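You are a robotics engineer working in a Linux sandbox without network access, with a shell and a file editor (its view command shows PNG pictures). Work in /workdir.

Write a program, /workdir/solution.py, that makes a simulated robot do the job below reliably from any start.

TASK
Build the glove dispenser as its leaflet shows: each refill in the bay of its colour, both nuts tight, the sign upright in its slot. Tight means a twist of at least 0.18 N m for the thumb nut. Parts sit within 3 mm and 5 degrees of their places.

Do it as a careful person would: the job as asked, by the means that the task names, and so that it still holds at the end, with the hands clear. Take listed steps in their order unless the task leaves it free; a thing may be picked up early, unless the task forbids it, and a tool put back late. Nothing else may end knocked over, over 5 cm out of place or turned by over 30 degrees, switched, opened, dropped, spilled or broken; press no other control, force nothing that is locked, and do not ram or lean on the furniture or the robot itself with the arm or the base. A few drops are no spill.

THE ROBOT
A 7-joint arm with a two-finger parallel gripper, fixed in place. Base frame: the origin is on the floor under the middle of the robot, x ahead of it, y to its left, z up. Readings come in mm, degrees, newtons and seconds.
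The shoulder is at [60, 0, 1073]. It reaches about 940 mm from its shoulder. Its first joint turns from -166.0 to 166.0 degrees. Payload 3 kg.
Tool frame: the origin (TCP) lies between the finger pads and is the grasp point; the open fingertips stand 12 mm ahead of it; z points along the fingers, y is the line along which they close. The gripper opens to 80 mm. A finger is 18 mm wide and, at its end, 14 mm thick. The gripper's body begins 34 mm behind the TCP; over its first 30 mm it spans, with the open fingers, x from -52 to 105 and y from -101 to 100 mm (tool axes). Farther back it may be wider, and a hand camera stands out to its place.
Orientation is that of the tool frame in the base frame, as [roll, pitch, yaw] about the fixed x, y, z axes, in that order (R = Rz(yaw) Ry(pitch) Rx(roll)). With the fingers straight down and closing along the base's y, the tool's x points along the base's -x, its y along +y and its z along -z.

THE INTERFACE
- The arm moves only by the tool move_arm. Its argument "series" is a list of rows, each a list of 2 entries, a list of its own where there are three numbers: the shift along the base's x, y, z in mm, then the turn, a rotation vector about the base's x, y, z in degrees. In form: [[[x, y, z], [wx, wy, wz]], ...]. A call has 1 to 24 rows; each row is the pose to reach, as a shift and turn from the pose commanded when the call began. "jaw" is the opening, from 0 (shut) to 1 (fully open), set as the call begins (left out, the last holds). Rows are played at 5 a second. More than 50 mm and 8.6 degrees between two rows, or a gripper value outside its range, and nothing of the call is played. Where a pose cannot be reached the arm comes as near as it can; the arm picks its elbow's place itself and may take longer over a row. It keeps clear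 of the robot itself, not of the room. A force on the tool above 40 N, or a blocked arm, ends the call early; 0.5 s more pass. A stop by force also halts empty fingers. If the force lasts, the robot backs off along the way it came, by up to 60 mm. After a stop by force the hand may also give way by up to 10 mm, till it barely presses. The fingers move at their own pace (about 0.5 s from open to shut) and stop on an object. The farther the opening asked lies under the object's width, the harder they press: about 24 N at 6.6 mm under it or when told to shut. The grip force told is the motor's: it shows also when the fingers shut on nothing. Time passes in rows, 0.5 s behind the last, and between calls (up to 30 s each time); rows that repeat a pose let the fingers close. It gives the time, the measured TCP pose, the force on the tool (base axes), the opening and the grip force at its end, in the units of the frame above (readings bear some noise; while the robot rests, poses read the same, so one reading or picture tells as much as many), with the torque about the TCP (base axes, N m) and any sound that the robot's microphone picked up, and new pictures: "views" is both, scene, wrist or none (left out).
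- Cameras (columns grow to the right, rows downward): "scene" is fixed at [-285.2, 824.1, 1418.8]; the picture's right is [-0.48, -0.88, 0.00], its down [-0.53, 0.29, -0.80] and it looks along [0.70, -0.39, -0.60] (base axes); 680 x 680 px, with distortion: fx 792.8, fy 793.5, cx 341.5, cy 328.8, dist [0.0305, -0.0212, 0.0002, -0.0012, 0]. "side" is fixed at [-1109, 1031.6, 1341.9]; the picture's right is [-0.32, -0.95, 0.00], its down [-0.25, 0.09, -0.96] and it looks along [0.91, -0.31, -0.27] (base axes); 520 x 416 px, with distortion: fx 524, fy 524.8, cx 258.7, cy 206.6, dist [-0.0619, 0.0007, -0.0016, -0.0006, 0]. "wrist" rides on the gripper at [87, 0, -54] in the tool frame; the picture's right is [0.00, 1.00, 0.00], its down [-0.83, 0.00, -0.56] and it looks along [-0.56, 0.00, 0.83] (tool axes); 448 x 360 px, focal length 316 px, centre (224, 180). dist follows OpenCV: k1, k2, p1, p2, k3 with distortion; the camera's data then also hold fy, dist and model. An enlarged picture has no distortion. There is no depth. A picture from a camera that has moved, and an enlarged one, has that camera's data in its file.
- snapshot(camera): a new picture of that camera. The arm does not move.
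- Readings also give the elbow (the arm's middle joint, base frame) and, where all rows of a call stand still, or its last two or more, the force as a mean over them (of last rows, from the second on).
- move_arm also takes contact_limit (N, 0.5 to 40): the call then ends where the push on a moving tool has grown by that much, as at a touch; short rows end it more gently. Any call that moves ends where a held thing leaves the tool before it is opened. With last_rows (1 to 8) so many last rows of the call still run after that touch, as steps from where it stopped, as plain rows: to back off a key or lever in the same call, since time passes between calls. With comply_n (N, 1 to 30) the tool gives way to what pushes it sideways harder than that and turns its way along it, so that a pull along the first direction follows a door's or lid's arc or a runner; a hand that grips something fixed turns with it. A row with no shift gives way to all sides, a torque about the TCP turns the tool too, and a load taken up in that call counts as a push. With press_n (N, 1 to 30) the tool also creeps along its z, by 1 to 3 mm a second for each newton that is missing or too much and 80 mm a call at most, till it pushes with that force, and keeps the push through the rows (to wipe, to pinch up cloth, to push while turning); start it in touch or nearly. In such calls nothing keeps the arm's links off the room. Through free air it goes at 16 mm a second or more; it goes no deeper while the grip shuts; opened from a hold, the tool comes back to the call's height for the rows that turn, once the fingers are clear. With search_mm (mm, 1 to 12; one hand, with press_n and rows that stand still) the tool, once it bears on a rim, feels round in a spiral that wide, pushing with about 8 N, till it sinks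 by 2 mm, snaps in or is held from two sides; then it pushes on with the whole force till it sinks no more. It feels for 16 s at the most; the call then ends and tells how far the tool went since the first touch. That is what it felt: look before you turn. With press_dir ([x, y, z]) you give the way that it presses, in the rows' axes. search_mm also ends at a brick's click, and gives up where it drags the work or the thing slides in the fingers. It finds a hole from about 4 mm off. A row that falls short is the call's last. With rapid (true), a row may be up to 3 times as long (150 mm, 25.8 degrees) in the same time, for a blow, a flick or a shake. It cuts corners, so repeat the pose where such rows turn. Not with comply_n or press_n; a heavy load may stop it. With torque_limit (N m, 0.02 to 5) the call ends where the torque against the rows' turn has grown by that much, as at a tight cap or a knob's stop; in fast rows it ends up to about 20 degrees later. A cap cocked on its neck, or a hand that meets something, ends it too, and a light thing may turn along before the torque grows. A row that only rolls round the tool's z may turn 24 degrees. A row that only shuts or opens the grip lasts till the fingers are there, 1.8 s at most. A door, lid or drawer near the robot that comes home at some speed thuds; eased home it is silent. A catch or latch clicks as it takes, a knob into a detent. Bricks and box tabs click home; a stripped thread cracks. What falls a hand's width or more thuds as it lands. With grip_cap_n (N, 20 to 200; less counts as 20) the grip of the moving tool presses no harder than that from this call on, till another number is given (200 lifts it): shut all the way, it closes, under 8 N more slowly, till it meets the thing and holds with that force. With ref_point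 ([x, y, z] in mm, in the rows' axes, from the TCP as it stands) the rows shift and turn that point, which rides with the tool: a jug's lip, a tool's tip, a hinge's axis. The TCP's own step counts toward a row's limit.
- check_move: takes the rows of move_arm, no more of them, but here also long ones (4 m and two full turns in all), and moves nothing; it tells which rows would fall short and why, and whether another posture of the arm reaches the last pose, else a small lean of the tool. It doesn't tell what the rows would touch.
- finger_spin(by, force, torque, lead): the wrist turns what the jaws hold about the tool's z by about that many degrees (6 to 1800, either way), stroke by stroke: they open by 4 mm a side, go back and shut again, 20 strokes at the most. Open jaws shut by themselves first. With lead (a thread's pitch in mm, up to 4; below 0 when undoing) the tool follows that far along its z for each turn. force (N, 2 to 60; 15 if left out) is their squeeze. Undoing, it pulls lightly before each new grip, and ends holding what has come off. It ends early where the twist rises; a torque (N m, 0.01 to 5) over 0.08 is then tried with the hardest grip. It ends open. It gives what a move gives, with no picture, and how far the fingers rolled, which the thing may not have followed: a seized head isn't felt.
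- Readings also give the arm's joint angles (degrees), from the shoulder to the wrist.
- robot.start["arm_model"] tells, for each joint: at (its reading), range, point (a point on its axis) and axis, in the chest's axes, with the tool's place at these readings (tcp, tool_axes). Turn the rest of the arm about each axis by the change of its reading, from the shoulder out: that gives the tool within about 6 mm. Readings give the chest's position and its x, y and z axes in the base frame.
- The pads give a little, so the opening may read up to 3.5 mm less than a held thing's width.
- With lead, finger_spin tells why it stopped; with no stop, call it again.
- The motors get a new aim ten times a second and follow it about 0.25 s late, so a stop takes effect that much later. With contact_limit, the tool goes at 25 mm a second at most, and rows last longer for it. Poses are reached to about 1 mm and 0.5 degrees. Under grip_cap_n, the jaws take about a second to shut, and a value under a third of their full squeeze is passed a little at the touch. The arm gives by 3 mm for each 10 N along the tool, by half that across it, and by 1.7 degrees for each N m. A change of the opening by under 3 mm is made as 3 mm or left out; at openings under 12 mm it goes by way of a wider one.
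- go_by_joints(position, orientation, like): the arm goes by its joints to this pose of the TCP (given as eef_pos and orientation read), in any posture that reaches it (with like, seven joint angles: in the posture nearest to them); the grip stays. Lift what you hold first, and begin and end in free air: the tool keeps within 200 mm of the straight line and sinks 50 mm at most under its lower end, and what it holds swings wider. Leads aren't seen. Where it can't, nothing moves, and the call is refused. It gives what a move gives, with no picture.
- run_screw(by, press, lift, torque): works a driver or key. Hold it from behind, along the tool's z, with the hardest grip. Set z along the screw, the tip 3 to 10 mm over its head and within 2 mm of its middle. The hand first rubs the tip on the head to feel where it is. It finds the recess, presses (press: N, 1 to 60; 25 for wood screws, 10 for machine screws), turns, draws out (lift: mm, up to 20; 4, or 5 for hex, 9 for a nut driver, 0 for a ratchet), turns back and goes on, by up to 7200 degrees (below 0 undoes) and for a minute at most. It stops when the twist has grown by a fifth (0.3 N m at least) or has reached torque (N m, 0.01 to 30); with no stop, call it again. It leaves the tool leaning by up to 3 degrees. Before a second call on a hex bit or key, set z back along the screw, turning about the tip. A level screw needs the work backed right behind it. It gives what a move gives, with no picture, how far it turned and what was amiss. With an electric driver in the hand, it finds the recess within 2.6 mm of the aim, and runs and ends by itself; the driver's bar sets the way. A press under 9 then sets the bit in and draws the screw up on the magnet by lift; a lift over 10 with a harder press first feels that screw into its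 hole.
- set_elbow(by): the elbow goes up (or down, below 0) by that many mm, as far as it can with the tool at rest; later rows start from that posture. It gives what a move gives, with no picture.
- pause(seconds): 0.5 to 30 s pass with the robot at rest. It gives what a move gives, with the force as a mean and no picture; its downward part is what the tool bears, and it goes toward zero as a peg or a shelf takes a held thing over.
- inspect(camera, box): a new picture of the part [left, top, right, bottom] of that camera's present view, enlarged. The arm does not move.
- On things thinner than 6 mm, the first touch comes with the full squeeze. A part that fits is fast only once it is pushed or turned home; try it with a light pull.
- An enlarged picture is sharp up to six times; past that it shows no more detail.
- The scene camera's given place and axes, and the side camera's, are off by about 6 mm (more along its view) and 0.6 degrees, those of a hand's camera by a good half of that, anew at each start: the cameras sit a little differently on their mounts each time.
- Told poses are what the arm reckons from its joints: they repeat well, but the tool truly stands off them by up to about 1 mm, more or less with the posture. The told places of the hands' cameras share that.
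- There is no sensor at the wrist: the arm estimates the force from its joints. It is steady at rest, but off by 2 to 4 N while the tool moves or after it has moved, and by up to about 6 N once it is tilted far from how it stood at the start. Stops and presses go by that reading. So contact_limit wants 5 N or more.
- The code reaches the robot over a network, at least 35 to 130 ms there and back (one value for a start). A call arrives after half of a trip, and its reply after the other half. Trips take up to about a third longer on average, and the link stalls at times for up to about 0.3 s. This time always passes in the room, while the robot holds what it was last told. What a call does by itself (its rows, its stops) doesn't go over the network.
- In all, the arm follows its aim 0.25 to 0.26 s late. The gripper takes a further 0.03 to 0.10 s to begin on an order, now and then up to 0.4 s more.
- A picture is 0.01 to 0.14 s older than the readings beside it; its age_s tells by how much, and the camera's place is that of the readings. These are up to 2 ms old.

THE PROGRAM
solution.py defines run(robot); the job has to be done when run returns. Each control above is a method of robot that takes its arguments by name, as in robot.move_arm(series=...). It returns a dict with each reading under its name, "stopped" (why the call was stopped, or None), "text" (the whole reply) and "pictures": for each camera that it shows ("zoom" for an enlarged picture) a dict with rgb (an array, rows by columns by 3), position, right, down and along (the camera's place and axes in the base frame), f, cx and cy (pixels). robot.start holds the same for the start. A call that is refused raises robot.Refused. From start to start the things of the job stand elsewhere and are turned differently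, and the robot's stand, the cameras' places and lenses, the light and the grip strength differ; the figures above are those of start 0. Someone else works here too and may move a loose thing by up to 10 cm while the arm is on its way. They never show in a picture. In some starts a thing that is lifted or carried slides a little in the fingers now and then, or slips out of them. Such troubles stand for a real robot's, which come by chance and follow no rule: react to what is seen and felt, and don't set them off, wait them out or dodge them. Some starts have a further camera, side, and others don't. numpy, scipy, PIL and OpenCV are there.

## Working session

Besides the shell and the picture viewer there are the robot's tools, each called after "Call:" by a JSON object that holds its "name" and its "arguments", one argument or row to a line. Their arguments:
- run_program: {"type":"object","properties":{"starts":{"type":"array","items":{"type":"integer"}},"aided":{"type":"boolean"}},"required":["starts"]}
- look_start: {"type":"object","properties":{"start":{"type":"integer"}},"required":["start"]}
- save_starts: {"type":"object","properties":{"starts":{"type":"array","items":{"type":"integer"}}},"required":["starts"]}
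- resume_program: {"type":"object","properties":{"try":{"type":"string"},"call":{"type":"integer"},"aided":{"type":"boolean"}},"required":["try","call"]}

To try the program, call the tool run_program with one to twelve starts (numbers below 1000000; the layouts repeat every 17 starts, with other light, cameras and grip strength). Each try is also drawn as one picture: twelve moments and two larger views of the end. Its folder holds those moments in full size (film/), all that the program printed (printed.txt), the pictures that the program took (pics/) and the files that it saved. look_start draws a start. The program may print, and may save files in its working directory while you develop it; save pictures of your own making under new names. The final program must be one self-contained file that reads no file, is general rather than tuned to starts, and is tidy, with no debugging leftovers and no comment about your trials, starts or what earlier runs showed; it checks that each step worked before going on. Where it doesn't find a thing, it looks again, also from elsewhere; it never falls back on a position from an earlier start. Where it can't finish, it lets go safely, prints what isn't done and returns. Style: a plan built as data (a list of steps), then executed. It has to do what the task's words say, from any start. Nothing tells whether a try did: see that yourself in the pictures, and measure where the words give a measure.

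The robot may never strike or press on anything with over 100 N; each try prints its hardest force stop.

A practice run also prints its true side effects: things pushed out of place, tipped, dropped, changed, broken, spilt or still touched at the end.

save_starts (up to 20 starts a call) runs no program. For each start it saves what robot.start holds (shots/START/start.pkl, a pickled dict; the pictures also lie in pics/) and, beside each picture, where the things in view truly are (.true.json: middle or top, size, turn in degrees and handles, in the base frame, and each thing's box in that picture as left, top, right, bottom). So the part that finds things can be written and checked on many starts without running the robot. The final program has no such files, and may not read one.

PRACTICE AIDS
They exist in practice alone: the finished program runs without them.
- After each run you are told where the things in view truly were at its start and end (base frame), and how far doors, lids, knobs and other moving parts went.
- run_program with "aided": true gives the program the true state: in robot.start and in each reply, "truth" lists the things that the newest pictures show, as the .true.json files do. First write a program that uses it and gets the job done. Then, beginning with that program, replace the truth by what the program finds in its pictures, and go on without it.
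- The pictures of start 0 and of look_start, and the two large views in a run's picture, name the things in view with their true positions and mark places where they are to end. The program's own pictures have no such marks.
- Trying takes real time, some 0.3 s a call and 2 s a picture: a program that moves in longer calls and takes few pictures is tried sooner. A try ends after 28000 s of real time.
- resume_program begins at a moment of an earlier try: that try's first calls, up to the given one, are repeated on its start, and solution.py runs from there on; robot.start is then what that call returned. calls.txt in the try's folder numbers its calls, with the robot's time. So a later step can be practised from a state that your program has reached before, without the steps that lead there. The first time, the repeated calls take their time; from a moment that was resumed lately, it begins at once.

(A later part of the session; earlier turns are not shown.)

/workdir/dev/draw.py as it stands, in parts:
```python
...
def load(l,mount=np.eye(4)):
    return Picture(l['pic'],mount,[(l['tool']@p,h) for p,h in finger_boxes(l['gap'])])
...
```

```bash
cd /workdir && cat dev/src/b_shapes.py; ls runs | tail -30; cat runs/029*/printed.txt | head -60
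```

```text
# ---------------------------------------------------------------- models of the kit and of the hand

OPENING = 80.0
FINGER_TIP = 12.0                       # how far the fingertips stand ahead of the TCP
PLATE = np.array([120.0, 87.0, 5.0])    # half sizes; the base's origin is the middle of the plate's top
PLATE_HEIGHT = 12.0
BAY_PITCH = 60.0
LABEL_Y = -75.0
STUD_X, STUD_Y, STUD_TOP = 109.0, 44.0, 97.0
SLOT_Y, SLOT_TOP = 74.5, 16.0
TRAY_FLOOR = 4.0
REFILL_COLOURS = ("blue", "green", "orange")
NONE = np.zeros(3)


class Shape:
    """Edges, colour spots and solid boxes of a thing, in its own frame."""

    def __init__(self, half=NONE, step=2.5):
        self.half = np.array(half, float)
        self.step = step
        self.curves = []
        self.posts = []     # upright cylinders (x, y, radius, bottom, top), seen by their outline
        self.spots = []     # (point, face normal, colour)
        self.solids = []    # (pose, half sizes)
        self._samples = None

    def curve(self, points, tangents, face, other, dark=NONE, rim=False):
        """An edge between two faces. dark points to its darker side; a rim shows only as an outline."""
        columns = [np.broadcast_to(c, points.shape) for c in (points, unit(tangents), face, other, dark)]
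        self.curves.append(np.column_stack(columns + [np.full((len(points), 2), (rim, len(self.curves)))]))

    def line(self, start, end, face, other, dark=NONE, rim=False):
        start, end = np.array(start, float), np.array(end, float)
        count = max(4, int(np.linalg.norm(end - start) / self.step))
        self.curve(np.linspace(start, end, count + 2)[1:-1], end - start, face, other, dark, rim)

    def ring(self, middle, radii, up, slopes=(0, 0), dark=0):
        """A level ellipse between two sloping faces; dark is 1 for a darker inside and -1 for a lighter one."""
        for quarter in range(4):
            angles = (quarter - 0.5 + (np.arange(7) + 0.5) / 7) * np.pi / 2
            out = np.column_stack([np.cos(angles), np.sin(angles), np.zeros(7)])
            scale = np.r_[np.broadcast_to(radii, 2), 0]
            faces = [up * np.cos(slope) + out * np.sin(slope) for slope in np.radians(slopes)]
            self.curve(middle + out * scale, np.cross(Z, out) * scale, *faces, -dark * out)

    def sides(self, middle, half_x, half_y):
        """The sides of a level rectangle, as start, end and outward direction."""
        for out, along in ((X * half_x, Y * half_y), (Y * half_y, X * half_x)):
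            for sign in (1, -1):
                yield middle + sign * out - along, middle + sign * out + along, unit(sign * out)

    def block(self, middle, half, outline=True):
        self.solids.append((shift(*middle), np.array(half, float)))
        if not outline:
            return
        for up in (Z, -Z):
            for start, end, out in self.sides(middle + up * half[2], half[0], half[1]):
                self.line(start, end, up, out)
        for a, b in itertools.product((1, -1), repeat=2):
            self.line(middle + half * [a, b, -1], middle + half * [a, b, 1], a * X, b * Y)

    def fence(self, middle, inner, outer, height):
        """A black wall round a rectangle on the plate."""
        for start, end, out in self.sides(middle, *outer):
            self.line(start, end, out, out, dark=Z)
            self.line(start + Z * height, end + Z * height, Z, out, dark=-Z - out, rim=True)
        for start, end, out in self.sides(middle, *inner):
            self.line(start, end, -out, -out, dark=Z)
            self.line(start + Z * height, end + Z * height, Z, -out, dark=out - Z, rim=True)
            thick = (np.r_[outer, 0] - np.r_[inner, 0]) * abs(out) / 2
            self.block((start + end + Z * height) / 2 + thick * out,
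                       np.r_[outer, 0] * (1 - abs(out)) + thick + Z * height / 2, outline=False)

    def paint(self, colour, face, xs, ys, zs):
        self.spots += [(np.array(point, float), face, colour) for point in itertools.product(xs, ys, zs)]

    def add(self, other, pose):
        """Take in the edges and solids of another shape that stands upright at a pose."""
        for rows in other.curves:
            directions = (rows[:, 3:15].reshape(-1, 4, 3) @ pose[:3, :3].T).transpose(1, 0, 2)
            self.curve(carry(pose, rows[:, :3]), *directions, rim=rows[0, 15])
        self.solids += placed(other.solids, pose)

    def samples(self):
        if self._samples is None:
            self._samples = np.vstack(self.curves)
        return self._samples

    def edges_from(self, eye):
        """Points, tangents, dark sides and curve numbers of the edges that face an eye, and what must be in view
        for each to show: the point itself or, for a rim, the bit of the plate behind it."""
        rows = self.samples()
        sight = unit(eye - rows[:, :3])
        face, other, rim = (rows[:, 6:9] * sight).sum(1), (rows[:, 9:12] * sight).sum(1), rows[:, 15] > 0
        behind = rows[:, :3] - sight * (rim * rows[:, 2] / np.maximum(sight[:, 2], 0.05))[:, None]
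        outlined = (face > 0) & (other <= 0.02) & np.all(abs(behind[:, :2]) < self.half[:2], axis=1)
        found = [np.column_stack([rows[:, :6], rows[:, 12:15], behind, rows[:, 16]])[
            np.where(rim, outlined, np.maximum(face, other) > 0.02)]]
        for number, (x, y, radius, bottom, top) in enumerate(self.posts):
            towards = (eye - [x, y, 0]) * [1, 1, 0]
            sine = radius / max(np.linalg.norm(towards), 1e-6)
            for side in (0, 1) if sine < 0.5 else ():
                out = unit(towards) * sine + np.cross(Z, unit(towards)) * np.sqrt(1 - sine ** 2) * (2 * side - 1)
                line = np.linspace([x, y, bottom], [x, y, top], max(5, int((top - bottom) / self.step))) + out * radius
                found.append([np.r_[point, Z, NONE, point, len(self.curves) + 2 * number + side] for point in line])
        found = np.vstack(found)
        return found[:, :3], found[:, 3:6], found[:, 6:9], found[:, 12].astype(int), found[:, 9:12]


def base_shape(colours):
    shape = Shape(PLATE, step=4.0)
    shape.block(-Z * PLATE[2], PLATE, outline=False)
    for start, end, out in shape.sides(NONE, PLATE[0] - 0.2, PLATE[1] - 0.2):
        shape.line(start, end, Z, out)
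    for x, colour in zip((-BAY_PITCH, 0, BAY_PITCH), colours):
        shape.fence(X * x, (21, 59), (24.5, 62.5), 9.6)
        for start, end, _ in shape.sides(np.array([x, LABEL_Y, 0.8]), 20.1, 9.55):
            shape.line(start, end, Z, Z)
        shape.paint(colour, Z, (x - 15, x + 15), (LABEL_Y - 5, LABEL_Y, LABEL_Y + 5), (0.8,))
    shape.fence(Y * SLOT_Y, (75.5, 2.25), (79.6, 6.25), SLOT_TOP - 1.6)
    for x in (-STUD_X, STUD_X):
        shape.posts += [(x, STUD_Y, 3.0, 4, 78), (x, STUD_Y, 3.0, 85, 94), (x, -STUD_Y, 3.0, 2, 10)]
        shape.ring(np.array([x, STUD_Y, STUD_TOP]), 2.0, Z)
        shape.block([x, STUD_Y, STUD_TOP / 2], [2.1, 2.1, STUD_TOP / 2], outline=False)
    return shape


def drilled_shape(half, hole_y, colour):
    shape = Shape(half)
    shape.block(NONE, shape.half)
    for sign in (1, -1):
        for y in (hole_y, -hole_y):
            shape.ring(np.array([0, y, sign * half[2]]), 3.8, sign * Z, dark=1)
        shape.paint(colour, sign * Z, (-half[0] / 2, half[0] / 2), np.linspace(-0.8, 0.8, 7) * hole_y, (sign * half[2],))
        shape.paint(colour, sign * X, (sign * half[0],), np.linspace(-0.8, 0.8, 4) * half[1], (-half[2] / 2, half[2] / 2))
        shape.paint(colour, sign * Y, (0,), (sign * half[1],), (-half[2] / 2, 0, half[2] / 2))
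    return shape


def refill_shape(colour):
    shape = Shape((20, 58, 36))
    shape.block(NONE, shape.half)
    shape.ring(Z * 36.0, (13.8, 28.1), Z, dark=-1)
    shape.paint(colour, Z, (-14, 0, 14), (-52, -38, 38, 52), (36,))
    shape.paint("white", Z, (-8, 8), (-10, 0, 10), (36,))
    shape.paint(colour, -Z, (-14, 0, 14), (-52, -20, 20, 52), (-36,))
    for sign in (1, -1):
        shape.paint(colour, sign * X, (sign * 20,), (-54, 54), (-5, 10, 25))
        shape.paint(colour, sign * X, (sign * 20,), (-30, 0, 30), (32,))
        shape.paint(colour, sign * Y, (-17, 17), (sign * 58,), (-30, 0, 30))
    return shape


def nut_shape():
    shape = Shape((13, 13, 7.5))
    shape.block(Z * 1.9, np.array([9, 9, 5.6]), outline=False)
    shape.posts.append((0, 0, 13.2, -2, 6))
    for up, height in ((Z, 7.5), (-Z, -3.75)):
        shape.ring(Z * height - up * 0.6, 13.0, up, (45, 90))
        shape.ring(Z * height, 12.4, up, (0, 45))
        shape.ring(up * 7.5, 3.37, up, dark=1)
        shape.paint("black", up, (-6, 6), (-6, 0, 6), (height,))
    return shape


def sign_shape():
    shape = Shape((2, 75, 67.5))
    shape.block(NONE, shape.half, outline=False)
    shape.paint("white", Z, (0,), np.linspace(-70, 70, 8), (67.5,))
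    for start, end, out in shape.sides(Z * 67.5, 2, 75):
        shape.line(start, end, Z, out, dark=out)
    for face in (X, -X):
        shape.line(face * 2 + [0, -75, 27], face * 2 + [0, 75, 27], face, face, dark=Z)
        shape.paint("teal", face, (2 * face[0],), (-70, -64, -58, 58, 64, 70), (38, 47, 56))
        for end in (Y, -Y):
            corner = face * 2 + end * 75 - Z * 67.5
            shape.line(corner, corner + Z * 135, face, end)
            shape.line(corner, corner - end * 12, face, -Z)
    for end in (Y, -Y):
        shape.line(end * 75 - Z * 67.5 - X * 2, end * 75 - Z * 67.5 + X * 2, end, -Z)
    return shape


def finger_shape(gap):
    """The borders between the black pads and the white fingers, in the tool's frame."""
    shape = Shape(step=1.0)
    for side in (1, -1):
        corner = np.array([8.75, side * (gap / 2 + 9.0), -5.5])
        shape.line(corner + Z, corner + Z * 14, X, X, dark=-side * Y)
        shape.line(corner - side * Y * 1.5, corner - side * Y * 7.5, X, X)
    return shape


def finger_boxes(gap):
    sections = ((-9, FINGER_TIP, 9, 14.5), (-16, -9, 10, 19), (-23, -16, 10.5, 23.5), (-37, -23, 10.5, 26.5))
    return [(shift(0, side * (gap + thick) / 2, (back + front) / 2), np.array([wide, thick / 2, (front - back) / 2]))
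            for back, front, wide, thick in sections for side in (1, -1)]


def body_boxes():
    """The gripper's body, the cameras and the wrist, as boxes in the tool's frame."""
    spans = (((-21, 21), (-102, 102), (-130, -35)), ((-53, -21), (-18, 18), (-85, -43)),
             ((72, 106), (-15, 15), (-80, -34)), ((21, 80), (-8, 8), (-105, -66)),
             ((-27, 27), (-92, 92), (-165, -106)), ((-38, 38), (-58, 0), (-165, -102)))
    boxes = [(shift(*np.mean(span, 1)), np.ptp(span, axis=1) / 2) for span in spans]
    wrist = [(turn(Z, angle) @ shift(z=-181), np.array([45.0, 18.6, 79.0])) for angle in (0, 45, 90, 135)]
    return boxes + wrist


026_start30
026_start31
026_start32
026_start33
026_start34
027_start0
027_start1
027_start10
027_start11
027_start2
027_start3
027_start4
027_start5
027_start6
027_start7
027_start8
027_start9
028_start35
028_start36
028_start37
028_start38
028_start39
028_start40
028_start41
028_start42
028_start43
028_start44
028_start45
028_start46
029_start43
unw t423 [264.3, 279.3, 836.9] [-0.4, 0.3, 1.2] 0.07 38.3 [1, -2, 55, 165, 8, 16, -105] ([338.0, 370.0], 73.0) [(828.0, -47.0)] 
on  t427 [263.4, 279.1, 836.5] [-4.5, -1.5, 3.2] 0.03 24.8 [-18, -5, 77, 166, 19, 16, 28] ([338.0, 370.0], 73.0) [(828.0, 173.0)] 
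off t431 [264.7, 279.4, 836.5] [-0.5, -1.3, 0.5] 0.04 37.8 [1, -2, 54, 165, 7, 16, -102] ([338.0, 370.0], 73.0) [(828.0, 172.0)] 
on  t435 [263.3, 279.3, 836.2] [-4.8, -2.6, 4.2] 0.08 24.8 [-18, -5, 77, 166, 17, 15, 32] ([338.0, 370.0], 73.0) [(828.0, 32.0)] 
off t438 [264.7, 279.5, 835.8] [-1.0, -0.2, 1.2] 0.14 37.8 [1, -2, 54, 165, 7, 16, -104] ([338.0, 370.0], 73.0) [(828.0, 31.0)] 
on  t442 [263.0, 279.3, 836.1] [-8.5, -1.2, 5.7] 0.08 25.1 [-16, -4, 73, 166, 15, 16, 31] ([338.0, 370.0], 73.0) [(827.0, -109.0)] 
off t446 [264.5, 279.5, 835.9] [-0.4, -0.8, 1.8] 0.14 37.3 [2, -2, 53, 165, 7, 16, -105] ([338.0, 370.0], 73.0) [(827.0, -109.0)] 
on  t450 [263.3, 279.2, 835.6] [-3.6, -1.8, 4.0] 0.03 25.1 [-15, -3, 72, 166, 13, 15, 32] ([338.0, 370.0], 73.0) [(827.0, 111.0)] 
off t453 [264.6, 279.4, 835.5] [-0.2, -1.2, 0.4] 0.06 38.1 [2, -2, 54, 165, 6, 17, -106] ([338.0, 370.0], 73.0) [(827.0, 111.0)] 
on  t457 [263.2, 279.4, 835.1] [-6.9, -1.3, 5.7] 0.15 24.6 [-15, -3, 72, 166, 12, 15, 31] ([338.0, 370.0], 73.0) [(826.0, -29.0)] 
off t461 [264.8, 279.3, 835.5] [0.5, 1.0, 0.2] 0.09 37.5 [1, -2, 54, 165, 7, 16, -107] ([338.0, 370.0], 73.0) [(826.0, -30.0)] 
on  t465 [263.0, 279.1, 834.9] [-3.9, 2.2, 2.3] 0.1 25.1 [-13, -3, 70, 166, 11, 15, 31] ([338.0, 370.0], 73.0) [(826.0, -170.0)] 
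off t469 [264.9, 279.4, 834.4] [-0.4, 0.7, -0.8] 0.09 38.1 [2, -1, 53, 165, 5, 16, -107] ([338.0, 370.0], 73.0) [(826.0, -170.0)] 
on  t472 [263.1, 279.3, 834.1] [-7.9, -0.4, 5.1] 0.2 25.1 [-14, -2, 71, 166, 10, 15, 30] ([338.0, 370.0], 73.0) [(826.0, 50.0)] 
off t477 [264.7, 279.3, 834.6] [-0.6, 0.1, 1.4] 0.16 37.3 [0, -1, 55, 165, 6, 16, -107] ([338.0, 370.0], 73.0) [(826.0, 49.0)] 
on  t480 [263.3, 279.1, 834.2] [-9.0, -0.1, 5.0] 0.02 24.6 [-13, -2, 69, 166, 8, 14, 31] ([338.0, 370.0], 73.0) [(825.0, -90.0)] 
off t484 [264.5, 279.5, 833.7] [-0.2, -1.5, 1.5] 0.13 37.5 [0, -1, 55, 165, 5, 16, -109] ([338.0, 370.0], 73.0) [(825.0, -90.0)] 
on  t488 [264.0, 279.2, 833.4] [-1.7, -2.1, 1.1] 0.06 24.8 [-4, -1, 59, 166, 4, 14, 32] ([338.0, 370.0], 73.0) [(825.0, 129.0)] 
off t491 [264.9, 279.5, 833.5] [-1.8, -0.8, 0.0] 0.06 37.8 [5, -1, 49, 165, 4, 16, -110] ([338.0, 370.0], 73.0) [(825.0, 129.0)] 
on  t495 [263.6, 278.9, 833.0] [-3.5, -0.6, 1.8] 0.11 25.1 [4, -1, 51, 166, 4, 14, 30] ([338.0, 370.0], 73.0) [(825.0, -11.0)] 
off t499 [264.8, 279.6, 833.5] [-0.5, -2.1, 0.9] 0.05 37.3 [10, -1, 44, 165, 3, 16, -110] ([338.0, 370.0], 73.0) [(825.0, -11.0)] 
on  t503 [263.9, 278.9, 833.0] [-4.0, 0.0, 1.1] 0.15 24.8 [8, -1, 46, 166, 3, 14, 30] ([338.0, 370.0], 73.0) [(824.0, -151.0)] 
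off t506 [264.5, 279.5, 832.3] [0.7, -1.3, 0.4] 0.12 37.8 [13, 0, 41, 165, 3, 16, -110] ([338.0, 370.0], 73.0) [(824.0, -151.0)] 
on  t510 [263.8, 279.2, 832.7] [-2.8, -1.9, 2.7] 0.12 24.6 [12, -1, 43, 166, 2, 14, 31] ([338.0, 370.0], 73.0) [(824.0, 68.0)] 
off t514 [264.5, 279.5, 832.3] [0.3, -0.8, 1.0] 0.05 37.5 [16, 0, 39, 165, 2, 16, -110] ([338.0, 370.0], 73.0) [(824.0, 68.0)] 
on  t518 [263.8, 279.1, 832.2] [-1.7, 1.0, 1.5] 0.04 25.1 [15, 0, 39, 166, 2, 14, 30] ([338.0, 370.0], 73.0) [(823.0, -72.0)] 
off t521 [264.6, 279.4, 831.9] [0.0, -1.5, 0.3] 0.08 37.0 [18, 0, 36, 165, 2, 15, -110] ([338.0, 370.0], 73.0) [(823.0, -72.0)] 
on  t525 [263.4, 278.8, 831.6] [-4.2, -4.3, 2.3] 0.07 25.1 [18, 0, 37, 166, 2, 14, 30] ([338.0, 370.0], 73.0) [(823.0, 148.0)] 
off t529 [264.9, 279.7, 831.2] [-0.5, -0.3, 1.6] 0.07 38.1 [20, 0, 34, 165, 2, 15, -110] ([338.0, 370.0], 73.0) [(823.0, 148.0)] 
on  t532 [263.1, 278.8, 830.8] [-4.6, -4.6, 4.1] 0.04 24.6 [20, 0, 34, 166, 1, 13, 31] ([338.0, 370.0], 73.0) [(823.0, 8.0)] 
off t536 [264.8, 279.7, 831.2] [0.8, -1.9, 3.0] 0.04 37.5 [21, 0, 33, 165, 1, 15, -111] ([338.0, 370.0], 73.0) [(823.0, 7.0)] 
on  t539 [263.9, 278.8, 831.0] [-0.9, 0.8, 2.0] 0.1 24.8 [21, 0, 33, 166, 3, 14, -50] ([337.0, 370.0], 73.0) [(822.0, -57.0)] stopped in row 8: the torque grew by the amount asked; the commanded pose is now the measured one
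off t541 [263.7, 279.2, 830.4] [0.4, 0.4, 1.0] 0.12 37.8 [22, 0, 32, 165, 1, 15, -109] ([337.0, 370.0], 73.0) [(822.0, -57.0)] 
on  t542 [263.9, 279.0, 830.5] [0.0, -1.0, 1.7] 0.03 24.6 [22, 0, 32, 165, 2, 15, -107] ([337.0, 370.0], 73.0) [(822.0, -65.0)] stopped in row 4: the torque grew by the amount asked; the commanded pose is now the measured one
off t544 [263.8, 279.0, 830.4] [0.1, 0.3, 2.1] 0.14 37.8 [22, 0, 32, 165, 2, 15, -110] ([337.0, 370.0], 73.0) [(822.0, -65.0)] 
on  t546 [263.8, 279.1, 830.5] [2.9, -1.6, 1.3] 0.03 24.6 [22, 0, 32, 166, 2, 15, -106] ([337.0, 370.0], 73.0) [(822.0, -67.0)] stopped in row 4: the torque grew by the amount asked; the commanded pose is now the measured one
off t547 [263.7, 279.1, 830.4] [1.4, -0.6, 0.5] 0.09 37.5 [22, 0, 32, 166, 2, 15, -110] ([337.0, 370.0], 73.0) [(822.0, -67.0)] 
on  t549 [263.9, 279.0, 830.4] [2.0, -0.9, 2.2] 0.02 24.6 [22, 0, 32, 166, 2, 14, -104] ([337.0, 370.0], 73.0) [(822.0, -70.0)] stopped in row 4: the torque grew by the amount asked; the commanded pose is now the measured one
off t550 [263.8, 279.1, 830.4] [0.2, -0.8, 1.4] 0.11 37.8 [22, 0, 32, 166, 2, 15, -110] ([337.0, 370.0], 73.0) [(822.0, -70.0)] 
```

```bash
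cd /workdir && cat dev/src/c_vision.py; cat dev/ov.sh dev/lg2.sh
```

```text
# ---------------------------------------------------------------- pictures

HUES = {"orange": (25, 22), "green": (140, 28), "teal": (182, 24), "blue": (222, 24)}


class Picture:
    """An undistorted picture, with its camera's pose and the boxes of the fingers in it."""

    def __init__(self, data, mount=np.eye(4), fingers=()):
        self.told = shift(*data["position"])
        self.told[:3, :3] = Rotation.from_matrix(np.array([data["right"], data["down"], data["along"]]).T).as_matrix()
        self.camera = self.told @ mount
        self.focus, self.middle = data["f"], np.array([data["cx"], data["cy"]]) - 0.5
        self.size = np.array(data["rgb"].shape[1::-1])
        self.fingers = list(fingers)
        self.image = cv2.GaussianBlur(data["rgb"].astype(np.float32), (0, 0), 0.7)
        self.grain = max(0.5, float(np.median(np.abs(self.image[1:] - self.image[:-1]))))
        self._colours = {}

    @property
    def eye(self):
        return self.camera[:3, 3]

    def project(self, points):
        """Pixels and depths of points."""
        local = carry(inverse(self.camera), points)
        depth = np.maximum(local[..., 2], 1e-3)
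        return self.middle + self.focus * local[..., :2] / depth[..., None], depth

    def ray(self, pixel):
        return self.camera[:3, :3] @ np.r_[(pixel - self.middle) / self.focus, 1]

    def shows(self, points, boxes=()):
        """Which points lie within the picture and behind none of the boxes or fingers."""
        pixels, depth = self.project(points)
        free = (depth > 10) & np.all((pixels > 3) & (pixels < self.size - 4), axis=1)
        for pose, half in list(boxes) + self.fingers:
            back = inverse(pose)
            start = carry(back, points)
            way = unit(carry(back, self.eye) - start) + 1e-9
            low, high = (0.1 - half - start) / way, (half - 0.1 - start) / way
            leave = np.maximum(low, high).min(1)
            free &= (leave < np.minimum(low, high).max(1)) | (leave < 0.5)
        return free

    def read(self, layer, pixels):
        pixels = np.atleast_2d(pixels).astype(np.float32)
        pixels = pixels[None] if pixels.ndim == 2 else pixels
        return cv2.remap(layer, pixels, None, cv2.INTER_LINEAR, borderMode=cv2.BORDER_REPLICATE)

    def colour(self, name):
        """How well each pixel has the named colour, from 0 to 1."""
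        if not self._colours:
            soft = cv2.GaussianBlur(self.image, (0, 0), 0.8) + 3
            tint = (soft / soft.mean(2, keepdims=True))[::4, ::4].reshape(-1, 3)
            greyish = tint[np.ptp(tint, axis=1) < 0.3]
            cast = np.median(greyish, 0) if len(greyish) > 0.08 * len(tint) else np.ones(3)
            hue, purity, value = cv2.split(cv2.cvtColor((soft / cast).astype(np.float32), cv2.COLOR_RGB2HSV))
            usual = np.median(value)
            for colour, (middle, spread) in HUES.items():
                least = 0.62 if colour == "orange" else 0.3
                akin = ramp(abs(wrap(hue - middle)), spread + 6, spread - 6)
                self._colours[colour] = akin * ramp(purity, least, least + 0.12)
            self._colours["grey"] = ramp(purity, 0.36, 0.22)
            self._colours["white"] = self._colours["grey"] * ramp(value, min(0.7 * usual, 35), min(1.5 * usual, 70))
            self._colours["black"] = ramp(purity, 0.42, 0.27) * ramp(value, 2.2 * usual, 1.5 * usual)
        return self._colours[name]


def ramp(values, low, high):
    return np.clip((values - low) / (high - low), 0, 1).astype(np.float32)


def boxes_of(shape, pose):
    return placed(shape.solids, pose)


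# ---------------------------------------------------------------- fitting a shape to pictures

RADII = (4, 2.5, 1.5, 0.9, 0.6)     # how far round its edges a shape's image is sought, pass by pass


@dataclass
class Fit:
    pose: np.ndarray
    support: float = 0.0        # share of the visible edges that the pictures bear out
    colour: float = 0.0         # share of the visible spots that have the right colour
    seen: float = 0.0           # share of the edges facing the camera that are in view
    information: np.ndarray = field(default_factory=lambda: np.eye(6) * 1e-6)

    @property
    def score(self):
        return self.support + 0.5 * self.colour


class Matches:
    """For the visible edge points of a posed shape, the nearest strong edge in a picture."""

    def __init__(self, picture, shape, pose, boxes, radius, doubt=np.eye(6) * 9):
        local, tangents, dark, curves, probes = shape.edges_from(carry(inverse(pose), picture.eye))
        points = carry(pose, local)
        pixels, depth = picture.project(points)
        along = picture.project(carry(pose, local + tangents * 0.1))[0] - pixels
        stretch = np.linalg.norm(along, axis=1) * 10
        keep = picture.shows(carry(pose, probes), list(boxes) + boxes_of(shape, pose))
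        keep &= stretch * depth > 0.15 * picture.focus
        self.picture, self.seen = picture, keep.mean() if len(keep) else 0.0
        self.local, self.count = local[keep], int(keep.sum())
        if not self.count:
            return
        pixels, along, curves = pixels[keep], unit(along[keep]), curves[keep]
        self.normal = along[:, ::-1] * [-1, 1]
        self.scale = picture.focus / depth[keep]
        darker = np.sign(((picture.project(carry(pose, local + dark * 0.1))[0][keep] - pixels) * self.normal).sum(1))
        possible = 2.5 * np.linalg.norm(self.sensitivity(pose)[1] @ doubt, axis=1) + 0.3 * self.scale
        self.window = np.clip(np.minimum(radius * self.scale, possible), 1.6, 60)
        offset, strength = self.search(pixels, along, darker)
        self.target = pixels + offset[:, None] * self.normal
        self.firmness = ramp(strength, 1.5 * picture.grain, 5 * picture.grain)
        self.share = np.minimum(1, 4 / np.bincount(curves)[curves])
        self.length = np.sqrt(self.share) * np.minimum(1, stretch[keep] / self.scale)
        self.near = abs(offset) < np.maximum(0.9, 0.5 * self.scale)

    def search(self, pixels, along, darker):
        steps = np.arange(-np.ceil(self.window.max()) - 1, np.ceil(self.window.max()) + 1.1, 0.5)
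        line = pixels[:, None] + steps[None, :, None] * self.normal[:, None]
        profile = sum(self.picture.read(self.picture.image, line + k * along[:, None]) for k in (-1.3, 0, 1.3)) / 3
        slope = profile[:, 2:] - profile[:, :-2]
        strength = np.where(darker[:, None] * slope.sum(2) > 0, 0, np.sqrt((slope ** 2).mean(2)))
        before, here, after = strength[:, :-2], strength[:, 1:-1], strength[:, 2:]
        distance = steps[2:-2] / self.window[:, None]
        peaks = (here >= before) & (here > after) & (abs(distance) <= 1)
        best = np.arange(len(pixels)), np.argmax(peaks * np.sqrt(here) * np.exp(-0.5 * distance ** 2), axis=1)
        bend = np.minimum(before[best] - 2 * here[best] + after[best], -1e-6)
        offset = steps[2:-2][best[1]] + np.clip(0.25 * (before[best] - after[best]) / bend, -0.5, 0.5)
        return offset, here[best] * peaks[best]

    def sensitivity(self, pose):
        """The points' pixels, and how they move across their edges with a shift and a turn of the thing."""
        points = carry(pose, self.local)
        pixels, depth = self.picture.project(points)
        inward = -((pixels - self.picture.middle) * self.normal).sum(1)
        gradient = np.column_stack([self.normal * self.picture.focus, inward]) / depth[:, None]
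        gradient = gradient @ self.picture.camera[:3, :3].T
        return pixels, np.hstack([gradient, np.cross(points - pose[:3, 3], gradient) * np.pi / 180])

    def equations(self, pose):
        """Weighted Jacobian and residuals."""
        pixels, jacobian = self.sensitivity(pose)
        residual = ((pixels - self.target) * self.normal).sum(1)
        robust = 1 / (1 + (residual / (0.3 * self.window)) ** 2) ** 2
        weight = np.sqrt(robust * self.firmness * self.share) / np.hypot(0.45, 0.15 * self.scale)
        return jacobian * weight[:, None], residual * weight


def colour_agreement(picture, shape, pose, boxes):
    points = carry(pose, np.reshape([spot[0] for spot in shape.spots], (-1, 3)))
    faces = np.reshape([spot[1] for spot in shape.spots], (-1, 3)) @ pose[:3, :3].T
    names = np.array([spot[2] for spot in shape.spots])
    shown = picture.shows(points, list(boxes) + boxes_of(shape, pose))
    shown &= (unit(picture.eye - points) * faces).sum(1) > 0.2
    votes = [picture.read(picture.colour(name), picture.project(points[shown & (names == name)])[0]).mean()
             for name in set(names[shown])]
    return float(np.mean(votes)) if votes else 0.5


def fit_shape(pictures, shape, guess, slack, boxes=(), radii=RADII, axes=np.eye(3)):
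    """Refine a pose. slack is how far it may leave the guess, in shifts and turns along the axes."""
    pose = guess.copy()
    prior = np.kron(np.eye(2), axes.T) / np.array(slack, float)[:, None]
    for radius in radii:
        matches = [m for m in (Matches(p, shape, pose, boxes, radius, np.linalg.inv(prior)) for p in pictures) if m.count]
        if sum(m.count for m in matches) < 12:
            return Fit(guess)
        for _ in range(3):
            rows = [m.equations(pose) for m in matches] + [(prior, prior @ difference(guess, pose))]
            jacobian, residual = np.vstack([r[0] for r in rows]), np.concatenate([r[1] for r in rows])
            information = jacobian.T @ jacobian
            step = -np.linalg.solve(information, jacobian.T @ residual)
            position = pose[:3, 3] + step[:3]
            pose = turn(step[3:], 1.0) @ pose
            pose[:3, 3] = position
    support = sum((m.length * m.near * m.firmness).sum() for m in matches) / sum(m.length.sum() for m in matches)
    return Fit(pose, float(support), colour_agreement(pictures[0], shape, pose, boxes),
               max(m.seen for m in matches), information)


def best_fit(pictures, shape, guesses, slack, boxes, enough, radii=RADII, axes=np.eye(3)):
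    """The best fit from several guesses, the first being the likeliest; ends at one that is borne out well enough."""
    best = fit_shape(pictures, shape, guesses[0], slack, boxes, [radius for radius in radii if radius <= 1.5], axes)
    for guess in guesses:
        fit = fit_shape(pictures, shape, guess, slack, boxes, radii, axes)
        if fit.support > best.support + (0.02 if apart(fit.pose, best.pose)[0] > 1 else -0.02):
            best = fit
        if best.support > enough:
            break
    return best


def near(pose, step):
    """A pose and its neighbours on the table."""
    return [pose @ shift(x, y) for x, y in itertools.product((0, step, -step), repeat=2)]


# ---------------------------------------------------------------- searching a picture

def colour_patches(picture, colour, bridge):
    """Middles and areas of a colour's patches on a level plane 1 mm under the eye; small gaps are bridged."""
    mask = (picture.colour(colour) > 0.4).astype(np.uint8)
    count, groups = cv2.connectedComponents(cv2.dilate(mask, np.ones((bridge, bridge))))
    for number in range(1, count):
        hull = cv2.convexHull(cv2.findNonZero(mask * (groups == number)))[:, 0]
        rays = np.array([picture.ray(pixel) for pixel in hull])
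        if cv2.contourArea(hull) > 15 and rays[:, 2].max() < -0.1:
            moments = cv2.moments((rays[:, :2] / -rays[:, 2:] * 1000).astype(np.float32))
            yield colour, np.array([moments["m10"], moments["m01"]]) / moments["m00"] / 1000, moments["m00"] / 1e6


def label_rows(picture):
    """Guesses of the base's pose and of its bays' colours, from three coloured labels in a row."""
    guesses = []
    for bridge in (31, 21, 13, 7, 3):
        for trio in itertools.product(*(colour_patches(picture, colour, bridge) for colour in REFILL_COLOURS)):
            for left, middle, right in itertools.permutations(trio):
                drop = 2 * BAY_PITCH / max(np.linalg.norm(right[1] - left[1]), 1e-6)
                if (drop < 1500 and np.linalg.norm(left[1] + right[1] - 2 * middle[1]) * drop < 16
                        and all(150 < patch[2] * drop ** 2 < 1200 for patch in trio)):
                    row = picture.eye + np.r_[(left[1] + middle[1] + right[1]) / 3, -1] * drop
                    pose = shift(*row) @ turn(Z, bearing(right[1] - left[1])) @ shift(0, -LABEL_Y, -0.8)
                    if all(apart(pose, other)[0] > 5 for other, _ in guesses):
                        guesses.append((pose, (left[0], middle[0], right[0])))
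    return guesses


class TopView:
    """A picture laid flat on level planes over a square of the table, as layers of edges and colours."""

    def __init__(self, picture, middle, half, cell):
        self.picture, self.cell = picture, cell
        steps = np.arange(-half, half + cell, cell)
        self.grid = np.dstack(np.meshgrid(middle[0] + steps, middle[1] + steps))
        self.layers = {}

    def layer(self, height, name):
        if (height, name) not in self.layers:
            pixels, depth = self.picture.project(np.dstack([self.grid, np.full(self.grid.shape[:2], height)]))
            inside = ((depth > 10) & np.all((pixels > 1) & (pixels < self.picture.size - 2), axis=2)).astype(np.float32)
            pixels = np.clip(pixels, -1, 2000)
            if name == "edges":
                blur = max(0.3, 0.45 * self.cell * self.picture.focus / max(self.picture.eye[2] - height, 50))
                flat = np.sqrt(self.picture.read(cv2.GaussianBlur(self.picture.image, (0, 0), blur), pixels))
                gx, gy = cv2.Sobel(flat, -1, 1, 0), cv2.Sobel(flat, -1, 0, 1)
                power = (gx ** 2 + gy ** 2).mean(2) + 4.0
                layers = [(gx ** 2 - gy ** 2).mean(2) / power, 2 * (gx * gy).mean(2) / power,
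                          gx.mean(2) / np.sqrt(power), gy.mean(2) / np.sqrt(power)]
            else:
                layers = [self.picture.read(self.picture.colour(name), pixels)]
            self.layers[height, name] = [layer * inside for layer in layers]
        return self.layers[height, name]

    def scores(self, terms, angle, margin):
        """The sum of the terms with the thing turned by an angle, for each place of its origin."""
        spin = turn(Z, angle)
        size = len(self.grid) - 2 * margin
        total = np.zeros((size, size), np.float32)
        for point, name, normal, signed, weight in terms:
            column, row = np.rint(carry(spin, point)[:2] / self.cell).astype(int) + margin
            nx, ny = spin[:2, :2] @ normal[:2]
            gains = (1,) if name != "edges" else (0, 0, nx, ny) if signed else (nx * nx - ny * ny, 2 * nx * ny)
            for gain, layer in zip(gains, self.layer(2 * round(point[2] / 2), name)):
                if gain:
                    total += layer[row:row + size, column:column + size] * np.float32(gain * weight)
        return total


def search_terms(shape, rest, cell):
    """What shows from above of a thing at rest: (point, layer, edge normal, whether signed, weight)."""
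    rows, up = shape.samples(), rest[2, :3]
    upward = 0.75 * abs(up).max()
    rows = rows[np.maximum(rows[:, 6:9] @ up, rows[:, 9:12] @ up) > upward]
    curves = [rows[rows[:, 16] == number] for number in np.unique(rows[:, 16])]
    terms = []
    for curve in curves:
        count = int(np.clip(np.linalg.norm(curve[-1, :3] - curve[0, :3]) / (3 * cell) + 1, 2, 12))
        for row in curve[((np.arange(count) + 0.5) * len(curve) / count).astype(int)]:
            normal = unit(np.cross(Z, rest[:3, :3] @ row[3:6]))
            darker = np.sign(normal @ rest[:3, :3] @ row[12:15])
            terms.append([carry(rest, row[:3]), "edges", normal * (-darker or 1), bool(darker), count ** -0.5])
    total = sum(term[4] for term in terms)
    terms = [term[:4] + [term[4] / total] for term in terms]
    spots = [spot for spot in shape.spots if spot[1] @ up > upward or (spot[2] == "teal" and spot[1] @ up > -0.5)]
    return terms + [[carry(rest, point), colour, NONE, False, 0.8 / len(spots)] for point, _, colour in spots]


def search_picture(picture, shape, rests, middle, reach, period, count):
    """The likeliest poses within reach of the middle, for a thing that rests as in one of the given poses."""
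    extent = max(np.linalg.norm((abs(rest[:3, :3]) @ shape.half)[:2]) for rest in rests)
    cell = 1.5 if extent < 30 else 2.5
    margin = int(extent / cell) + 2
    view = TopView(picture, middle, reach + margin * cell, cell)
    angles = np.linspace(0, period, max(1, int(np.radians(period) * extent / (2.2 * cell))), endpoint=False)
    found = []
    for rest in rests:
        terms = search_terms(shape, rest, cell)
        best, best_angle = -np.inf, 0
        for angle in angles:
            scores = view.scores(terms, angle, margin)
            best, best_angle = np.maximum(best, scores), np.where(scores > best, angle, best_angle)
        for _ in range(count):
            row, column = np.unravel_index(np.argmax(best), best.shape)
            pose = shift(*view.grid[row + margin, column + margin]) @ turn(Z, best_angle[row, column]) @ rest
            found.append((best[row, column], pose))
            cv2.circle(best, (int(column), int(row)), int(14 / cell), 0, -1)
    return [pose for score, pose in sorted(found, key=first, reverse=True) if score >= 0.55]


#!/bin/bash
for d in /workdir/runs/$1_start*; do echo "== $(basename $d): $(grep -v '^\s*$' $d/printed.txt | sed 's/  */ /g' | grep -E '^!|^> (feel|straighten|put_back|give|follow_base|INJECT|stand_up)|Could|built|Error|CONFIRM None|FALLEN None|passed its limit.*$' | grep -v TEXT | sed 's/^ #\([0-9]*\) .*passed its limit.*/STOP#\1/; s/Trouble //; s/; the commanded.*//' | cut -c1-90 | uniq -c | sed 's/^ *1 //; s/^ *//' | head -${2:-14} | tr '\n' '|')"; done
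#!/bin/bash
# lg2.sh run pattern before after [occurrence]
grep -v '^\s*$' /workdir/runs/$1/printed.txt | grep -v ' pause ' | grep -v "TEXT wrist_torque: [^|]*$" | sed 's/  */ /g; s/; the commanded.*//' > /tmp/lg2.txt
n=$(grep -n -E "$2" /tmp/lg2.txt | sed -n "${5:-1}p" | cut -d: -f1)
sed -n "$((n-$3>0?n-$3:1)),$((n+$4))p" /tmp/lg2.txt | cut -c1-${W:-200}
```

```bash
cd /workdir && ls runs/028_start43 | head -5; ls runs/028_start43 | grep -v '^fit' ; python - <<'E'
import pickle
S=pickle.load(open('runs/028_start43/states.pkl','rb'))
k=max(S); 
for t in S[k]['truth']: print(t)
E
grep -n "finger_spin\|finger \|HEIGHT" runs/028_start35/printed.txt | cut -c1-330 | head -30
```

```text
calls.txt
film
film.png
fit000.jpg
fit001.jpg
calls.txt
film
film.png
pics
printed.txt
solution.py
states.pkl
{'name': 'dispenser base', 'centre': [324.0, 362.0, 774.0], 'size': [240.0, 174.0, 108.0], 'yaw': 69.0, 'tilt': 0, 'foot_top_z': [720.0, 828.0]}
{'name': 'side cheek', 'centre': [286.0, 259.0, 768.0], 'size': [18.0, 120.0, 73.0], 'yaw': -111.0, 'tilt': 0, 'foot_top_z': [732.0, 805.0]}
{'name': 'side cheek', 'centre': [363.0, 463.0, 768.0], 'size': [18.0, 120.0, 73.0], 'yaw': -110.0, 'tilt': 0, 'foot_top_z': [732.0, 805.0]}
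{'name': 'blue glove refill', 'centre': [303.0, 306.0, 768.0], 'size': [40.0, 116.0, 72.0], 'yaw': -110.0, 'tilt': 0, 'foot_top_z': [732.0, 804.0]}
{'name': 'green glove refill', 'centre': [324.0, 362.0, 768.0], 'size': [40.0, 116.0, 72.0], 'yaw': -110.0, 'tilt': 0, 'foot_top_z': [732.0, 804.0]}
{'name': 'orange glove refill', 'centre': [346.0, 418.0, 768.0], 'size': [40.0, 116.0, 72.0], 'yaw': -111.0, 'tilt': 0, 'foot_top_z': [732.0, 804.0]}
{'name': 'keeper bar', 'centre': [284.0, 378.0, 810.0], 'size': [238.0, 24.0, 10.0], 'yaw': 70.0, 'tilt': 0, 'foot_top_z': [805.0, 815.0]}
{'name': 'gloves sign', 'centre': [255.0, 388.0, 799.0], 'size': [150.0, 4.0, 135.0], 'yaw': 69.0, 'tilt': 0, 'foot_top_z': [732.0, 867.0]}
{'name': 'thumb nut', 'centre': [322.0, 479.0, 822.0], 'size': [26.0, 26.0, 15.0], 'yaw': -77.0, 'tilt': 0, 'foot_top_z': [815.0, 830.0]}
{'name': 'thumb nut', 'centre': [244.0, 275.0, 822.0], 'size': [26.0, 26.0, 15.0], 'yaw': -75.0, 'tilt': 0, 'foot_top_z': [815.0, 830.0]}
{'name': 'refill tray', 'centre': [175.0, 567.0, 725.0], 'size': [200.0, 330.0, 11.0], 'yaw': -46.0, 'tilt': 0, 'foot_top_z': [720.0, 731.0]}
{'name': 'dispenser fittings tray', 'centre': [546.0, 170.0, 729.0], 'size': [200.0, 330.0, 18.0], 'yaw': -50.0, 'tilt': 0, 'foot_top_z': [720.0, 738.0]}
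594: HEIGHT follow_nut 6.556398616340971
596:  #379 t543 finger   {'by': 1800, 'force': 60, 'torque': 0.35, 'lead': 1.0} -> [158.1, 581.6, 836.5] F[0.4, -2.1, -1.2] g39.2/0.0 q[94, 28, -14, 118, 12, 36, 118] 
608: HEIGHT follow_nut 3.493711314391817
610:  #390 t631 finger   {'by': 1546, 'force': 60, 'torque': 0.35, 'lead': 1.0} -> [157.4, 581.2, 831.3] F[0.7, -1.7, -0.8] g38.8/0.1 q[68, 29, 13, 118, -11, 35, 47] 
618: HEIGHT follow_nut 0.7847300180781076
631: HEIGHT stands_fast True
711: HEIGHT follow_nut 6.0619602073686565
713:  #462 t773 finger   {'by': 1800, 'force': 60, 'torque': 0.35, 'lead': 1.0} -> [312.3, 734.1, 833.9] F[0.5, -0.3, -0.4] g38.8/0.1 q[72, 59, -3, 62, 3, 59, 105] 
722: HEIGHT follow_nut 2.8683779788293577
725:  #470 t858 finger   {'by': 1321, 'force': 60, 'torque': 0.35, 'lead': 1.0} -> [311.5, 733.8, 831.1] F[0.3, -1.1, 0.7] g38.8/0.1 q[66, 61, 9, 59, -9, 62, 33] 
734: HEIGHT follow_nut 0.06998733848945449
749: HEIGHT stands_fast True
```

```bash
cd /workdir && for d in runs/02[5678]_start*; do echo -n "$(basename $d): "; grep -o 'g2[45]\.[0-9]/[0-9.]*' $d/printed.txt | cut -d/ -f2 | sort -n | awk '{a[NR]=$1} END{print a[1], a[int((NR+1)/2)], a[NR]}'; done | column -c 200; cat dev/tq1.py | head -40
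```

```text
import numpy as np
from scipy.spatial.transform import Rotation
def run(robot):
    def head(r):
        R = Rotation.from_euler("xyz", r["orientation"], degrees=True).as_matrix(); return np.degrees(np.arctan2(R[1,0],R[0,0]))
    def nut():
        r = robot.snapshot(camera="wrist"); p = np.array(r["eef_pos"]) if "eef_pos" in r else None
        ts = [t for t in r["truth"] if "nut" in t["name"]]
        t = min(ts, key=lambda t: np.linalg.norm(np.array(t["centre"][:2]) - [539, 432]))
        return t["yaw"], t["centre"], t["tilt"]
    def tq(n=14):
        v = [robot.move_arm(series=[[[0,0,0],[0,0,0]]]) for _ in range(n)]
        z = np.array([r["wrist_torque"][2] for r in v]); r = v[-1]
        return f"tz {z.mean():+.3f} sd {z.std():.3f} head {head(r):.1f} q7 {r['joint angles'][6]} gap {r['finger_gap']} Fz {r['contact_force'][2]} z {r['eef_pos'][2]}"
    def roll(a, step=8, **kw):
        n = int(np.ceil(abs(a)/step)); 
        return robot.move_arm(series=[[[0,0,0],[0,0,a*(k+1)/n]] for k in range(n)], **kw)
    def jaw(g): robot.move_arm(series=[[[0,0,0],[0,0,0]]]*3, jaw=g/80)
    print("start", nut(), tq())
    for rep in range(2):
        roll(165); roll(-5); print("open", tq(), nut())
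        jaw(0); print("shut", tq(), nut())
        for k in range(10):
            r = roll(-15, 5); print(rep, k, tq(10), nut(), r["stopped"] or "", [l for l in r["text"].splitlines() if "sound" in l or "hear" in l])
        jaw(38); print("open", tq(), nut())
    for t in (0.35, 0.25, 0.5):
        r = robot.finger_spin(by=-200, lead=-1.0, force=60); print("undo", r["fingers rolled"], r["strokes"], r["stopped"], r["finger_gap"], nut())
        jaw(38)
        r = robot.finger_spin(by=500, lead=1.0, torque=t); print("spin", t, r["fingers rolled"], r["strokes"], r["stopped"], nut(), [l for l in r["text"].splitlines() if "sound" in l or "hear" in l])bash: column: command not found
```

```bash
cd /workdir && for d in runs/02[5678]_start*; do echo -n "$(basename $d): "; grep -o 'g2[45]\.[0-9]/[0-9.]*' $d/printed.txt | cut -d/ -f2 | sort -n | awk '{a[NR]=$1} END{printf "%s %s %s | ", a[1], a[int((NR+1)/2)], a[NR]}'; done | fold -w 200; echo; sed -n 594,634p runs/028_start35/printed.txt | cut -c1-260
```

```text
025_start11: 0.0 21.9 22.9 | 025_start12: 0.0 37.9 38.5 | 025_start13: 0.0 25.0 25.7 | 025_start14: 0.0 37.9 38.8 | 025_start15: 17.0 28.1 28.6 | 025_start16:    | 025_start18: 0.0 32.0 33.0 | 025_sta
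rt19: 0.0 36.0 36.7 | 025_start20: 0.0 21.9 22.6 | 025_start21: 19.9 36.9 37.6 | 025_start22:    | 025_start9: 0.0 40.9 41.8 | 026_start23: 0.0 28.0 28.8 | 026_start24: 0.0 30.9 31.8 | 026_start25: 0.
0 24.0 24.5 | 026_start26: 0.0 25.0 25.7 | 026_start27: 19.8 38.0 38.7 | 026_start28: 0.0 42.9 43.6 | 026_start29: 0.1 44.9 45.7 | 026_start30: 0.1 42.0 42.7 | 026_start31: 0.1 45.0 45.6 | 026_start32
: 0.0 42.0 42.6 | 026_start33:    | 026_start34: 0.0 39.0 39.5 | 027_start0:    | 027_start1:    | 027_start10:    | 027_start11:    | 027_start2: 23.2 24.0 24.9 | 027_start3: 39.0 39.0 39.3 | 027_sta
rt4:    | 027_start5:    | 027_start6:    | 027_start7:    | 027_start8:    | 027_start9:    | 028_start35: 0.0 27.0 27.8 | 028_start36:    | 028_start37: 0.0 26.0 27.1 | 028_start38: 0.1 44.0 44.8 | 
028_start39: 20.7 40.0 40.6 | 028_start40: 22.4 42.7 43.6 | 028_start41: 0.0 27.0 27.7 | 028_start42: 0.0 28.0 29.0 | 028_start43: 0.1 28.9 29.5 | 028_start44: 0.0 41.1 41.7 | 028_start45: 20.0 31.9 3
2.7 | 028_start46: 19.0 30.9 31.9 | 
 HEIGHT follow_nut 6.556398616340971
   TRUE thumb nut [158.0, 582.0, 825.0] -76.0 0
  #379 t543 finger   {'by': 1800, 'force': 60, 'torque': 0.35, 'lead': 1.0} -> [158.1, 581.6, 836.5] F[0.4, -2.1, -1.2] g39.2/0.0 q[94, 28, -14, 118, 12, 36, 118] 
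     TEXT mean force: [0.56, -2.46, -1.37] | wrist_torque: [0.38, 0.02, 0.16] | fingers rolled: 1140.0 | strokes: 7
  #380 t544 move_a 2 [[0.0, 0.0, 0.0], [0.0, 0.0, 0.0]] {'jaw': 0.47} -> [158.1, 581.6, 836.4] F[0.3, -2.2, -1.1] g39.2/0.0 q[94, 29, -14, 118, 12, 36, 118] 
  #381 t548 move_a 16 [[0.0, 0.0, 0.0], [1.7, 3.8, 219.5]]  -> [157.8, 581.9, 836.3] F[1.0, -1.9, -1.4] g39.2/0.0 q[56, 31, 25, 117, -20, 38, -80] 
> follow_nut thumb nut
  #382 t549 pause   {'seconds': 0.5} -> [157.8, 582.0, 836.5] F[1.1, -1.9, -1.2] g39.2/0.1 q[56, 30, 25, 117, -20, 38, -79] 
 FIT76 see_loose x1 sup 0.93 col 1.00 seen 1.00 moved [ 0.45 -0.35 -1.56  0.09  0.11  0.  ] at [157.28 580.55 824.87] yaw 104.96 pics [383, 384]
  #385 t550 move_a 2 [[0.0, 0.0, -2.1], [1.3, -0.4, 0.0]]  -> [158.1, 581.4, 834.4] F[0.6, -2.4, -1.1] g39.2/0.0 q[56, 30, 24, 118, -20, 36, -79] 
  #386 t551 move_a 2 [[0.0, 0.0, 0.0], [0.0, -0.2, 0.0]]  -> [157.9, 581.3, 834.4] F[1.2, -3.0, -1.7] g39.2/0.0 q[56, 30, 24, 118, -21, 35, -79] 
  #387 t552 move_a 2 [[0.0, 0.0, 0.0], [-0.2, -0.0, 0.0]]  -> [157.9, 581.5, 834.3] F[2.3, -2.5, -1.5] g39.2/0.1 q[56, 30, 24, 118, -21, 36, -79] 
  #388 t553 move_a 2 [[0.0, 0.0, 0.0], [0.2, 0.1, 0.0]]  -> [158.5, 581.1, 834.4] F[2.1, -2.3, -0.2] g39.2/0.0 q[56, 30, 24, 118, -21, 36, -79] 
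  #389 t554 move_a 2 [[-0.4, 0.5, -0.0], [0.0, 0.0, 0.0]]  -> [157.6, 581.6, 834.3] F[1.9, -2.5, -0.5] g39.2/0.0 q[56, 30, 24, 118, -21, 36, -79] 
 HEIGHT follow_nut 3.493711314391817
   TRUE thumb nut [158.0, 581.0, 822.0] -36.0 0
  #390 t631 finger   {'by': 1546, 'force': 60, 'torque': 0.35, 'lead': 1.0} -> [157.4, 581.2, 831.3] F[0.7, -1.7, -0.8] g38.8/0.1 q[68, 29, 13, 118, -11, 35, 47] 
     TEXT mean force: [0.79, -2.04, -1.16] | wrist_torque: [0.21, 0.06, 0.09] | fingers rolled: 1075.0 | strokes: 8
  #391 t632 move_a 2 [[0.0, 0.0, 0.0], [0.0, 0.0, 0.0]] {'jaw': 0.47} -> [157.4, 581.2, 831.4] F[0.7, -1.7, -0.9] g38.8/0.1 q[68, 29, 13, 118, -11, 35, 47] 
  #392 t635 move_a 11 [[0.0, 0.0, 0.0], [-0.4, 1.7, 148.4]]  -> [158.1, 581.0, 830.6] F[1.6, -2.2, -2.2] g38.8/0.0 q[41, 37, 40, 116, -36, 41, -85] 
> follow_nut thumb nut
  #393 t636 pause   {'seconds': 0.5} -> [157.9, 581.0, 830.7] F[1.6, -2.1, -2.4] g38.8/0.0 q[41, 37, 40, 116, -36, 41, -85] 
 FIT77 see_loose x7 sup 0.86 col 1.00 seen 1.00 moved [-0.47  0.37  0.29 -0.12  0.06  0.  ] at [157.04 580.   822.17] yaw 104.96 pics [394, 395]
  #396 t638 move_a 2 [[0.0, 0.0, 1.0], [0.7, 0.1, -0.0]]  -> [157.5, 580.8, 831.8] F[1.1, -1.4, -2.0] g38.8/0.0 q[40, 36, 40, 117, -36, 40, -85] 
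 HEIGHT follow_nut 0.7847300180781076
> stands_fast
   TRUE side cheek [189.0, 549.0, 768.0] 45.0 0
  #397 t639 move_a 2 [[0.0, 0.0, 0.0], [0.0, 0.0, 0.0]] {'jaw': 0.0} -> [157.5, 580.9, 831.8] F[0.3, -0.7, -2.6] g24.7/27.1 q[40, 36, 40, 117, -36, 40, -85] 
  #398 t641 move_a 9 [[0.0, 0.0, 0.0], [-0.1, -0.0, -55.0]]  -> [157.2, 581.1, 831.6] F[1.0, -0.5, -0.1] g24.8/27.4 q[50, 32, 31, 118, -27, 37, -36] 
  #399 t642 move_a 2 [[0.0, 0.0, 0.0], [-0.0, 0.0, -7.0]]  -> [157.4, 581.4, 831.4] F[0.0, -2.6, -0.5] g24.7/27.4 q[51, 32, 30, 118, -26, 36, -30] 
  #400 t643 move_a 2 [[0.0, 0.0, 0.0], [-0.0, 0.0, -7.0]]  -> [157.5, 581.4, 831.5] F[1.5, -3.5, -1.7] g25.1/27.0 q[52, 32, 28, 118, -25, 36, -23] 
  #401 t644 move_a 2 [[0.0, 0.0, 0.0], [-0.0, 0.0, -7.0]]  -> [157.6, 581.4, 831.4] F[0.9, -0.9, -0.5] g25.2/27.2 q[53, 31, 27, 118, -24, 36, -17] 
  #402 t645 move_a 2 [[0.0, 0.0, 0.0], [-0.0, 0.0, -7.0]]  -> [157.6, 581.5, 831.4] F[0.8, -1.9, 0.6] g25.0/26.7 q[54, 31, 26, 118, -22, 36, -11] 
  #403 t646 move_a 2 [[0.0, 0.0, 0.0], [-0.0, 0.0, -7.0]]  -> [157.7, 581.4, 831.4] F[-1.1, -1.4, -1.5] g24.7/27.2 q[56, 31, 25, 118, -21, 35, -4] 
  #404 t647 move_a 2 [[0.0, 0.0, 0.0], [-0.0, 0.0, -7.0]]  -> [157.7, 581.3, 831.4] F[3.1, -1.7, -1.1] g25.0/26.7 q[57, 30, 23, 118, -20, 35, 2] 
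  #405 t648 move_a 2 [[0.0, 0.0, 0.0], [-0.0, 0.0, -7.0]]  -> [157.8, 581.4, 831.5] F[0.9, -0.1, -0.1] g25.2/27.2 q[58, 30, 22, 118, -19, 35, 8] 
  #406 t649 move_a 2 [[0.0, 0.0, 0.0], [0.0, 0.0, 0.0]] {'jaw': 0.47} -> [157.8, 581.4, 831.5] F[0.2, -0.9, 0.3] g38.2/0.1 q[58, 30, 22, 118, -19, 35, 8] 
 HEIGHT stands_fast True
  #407 t650 move_a 5 [[0.0, 0.0, 40.0], [0.0, 0.0, 0.0]]  -> [157.5, 580.7, 872.3] F[2.8, 0.2, -1.1] g38.2/0.0 q[56, 25, 24, 119, -16, 39, 6] 
> check_seat thumb nut
  #408 t652 move_a 2 [[0.0, 0.0, 19.5], [0.0, 0.0, 0.0]]  -> [157.4, 580.6, 891.8] F[0.6, 0.8, -1.0] g38.2/0.1 q[56, 23, 25, 118, -14, 41, 5] 
```

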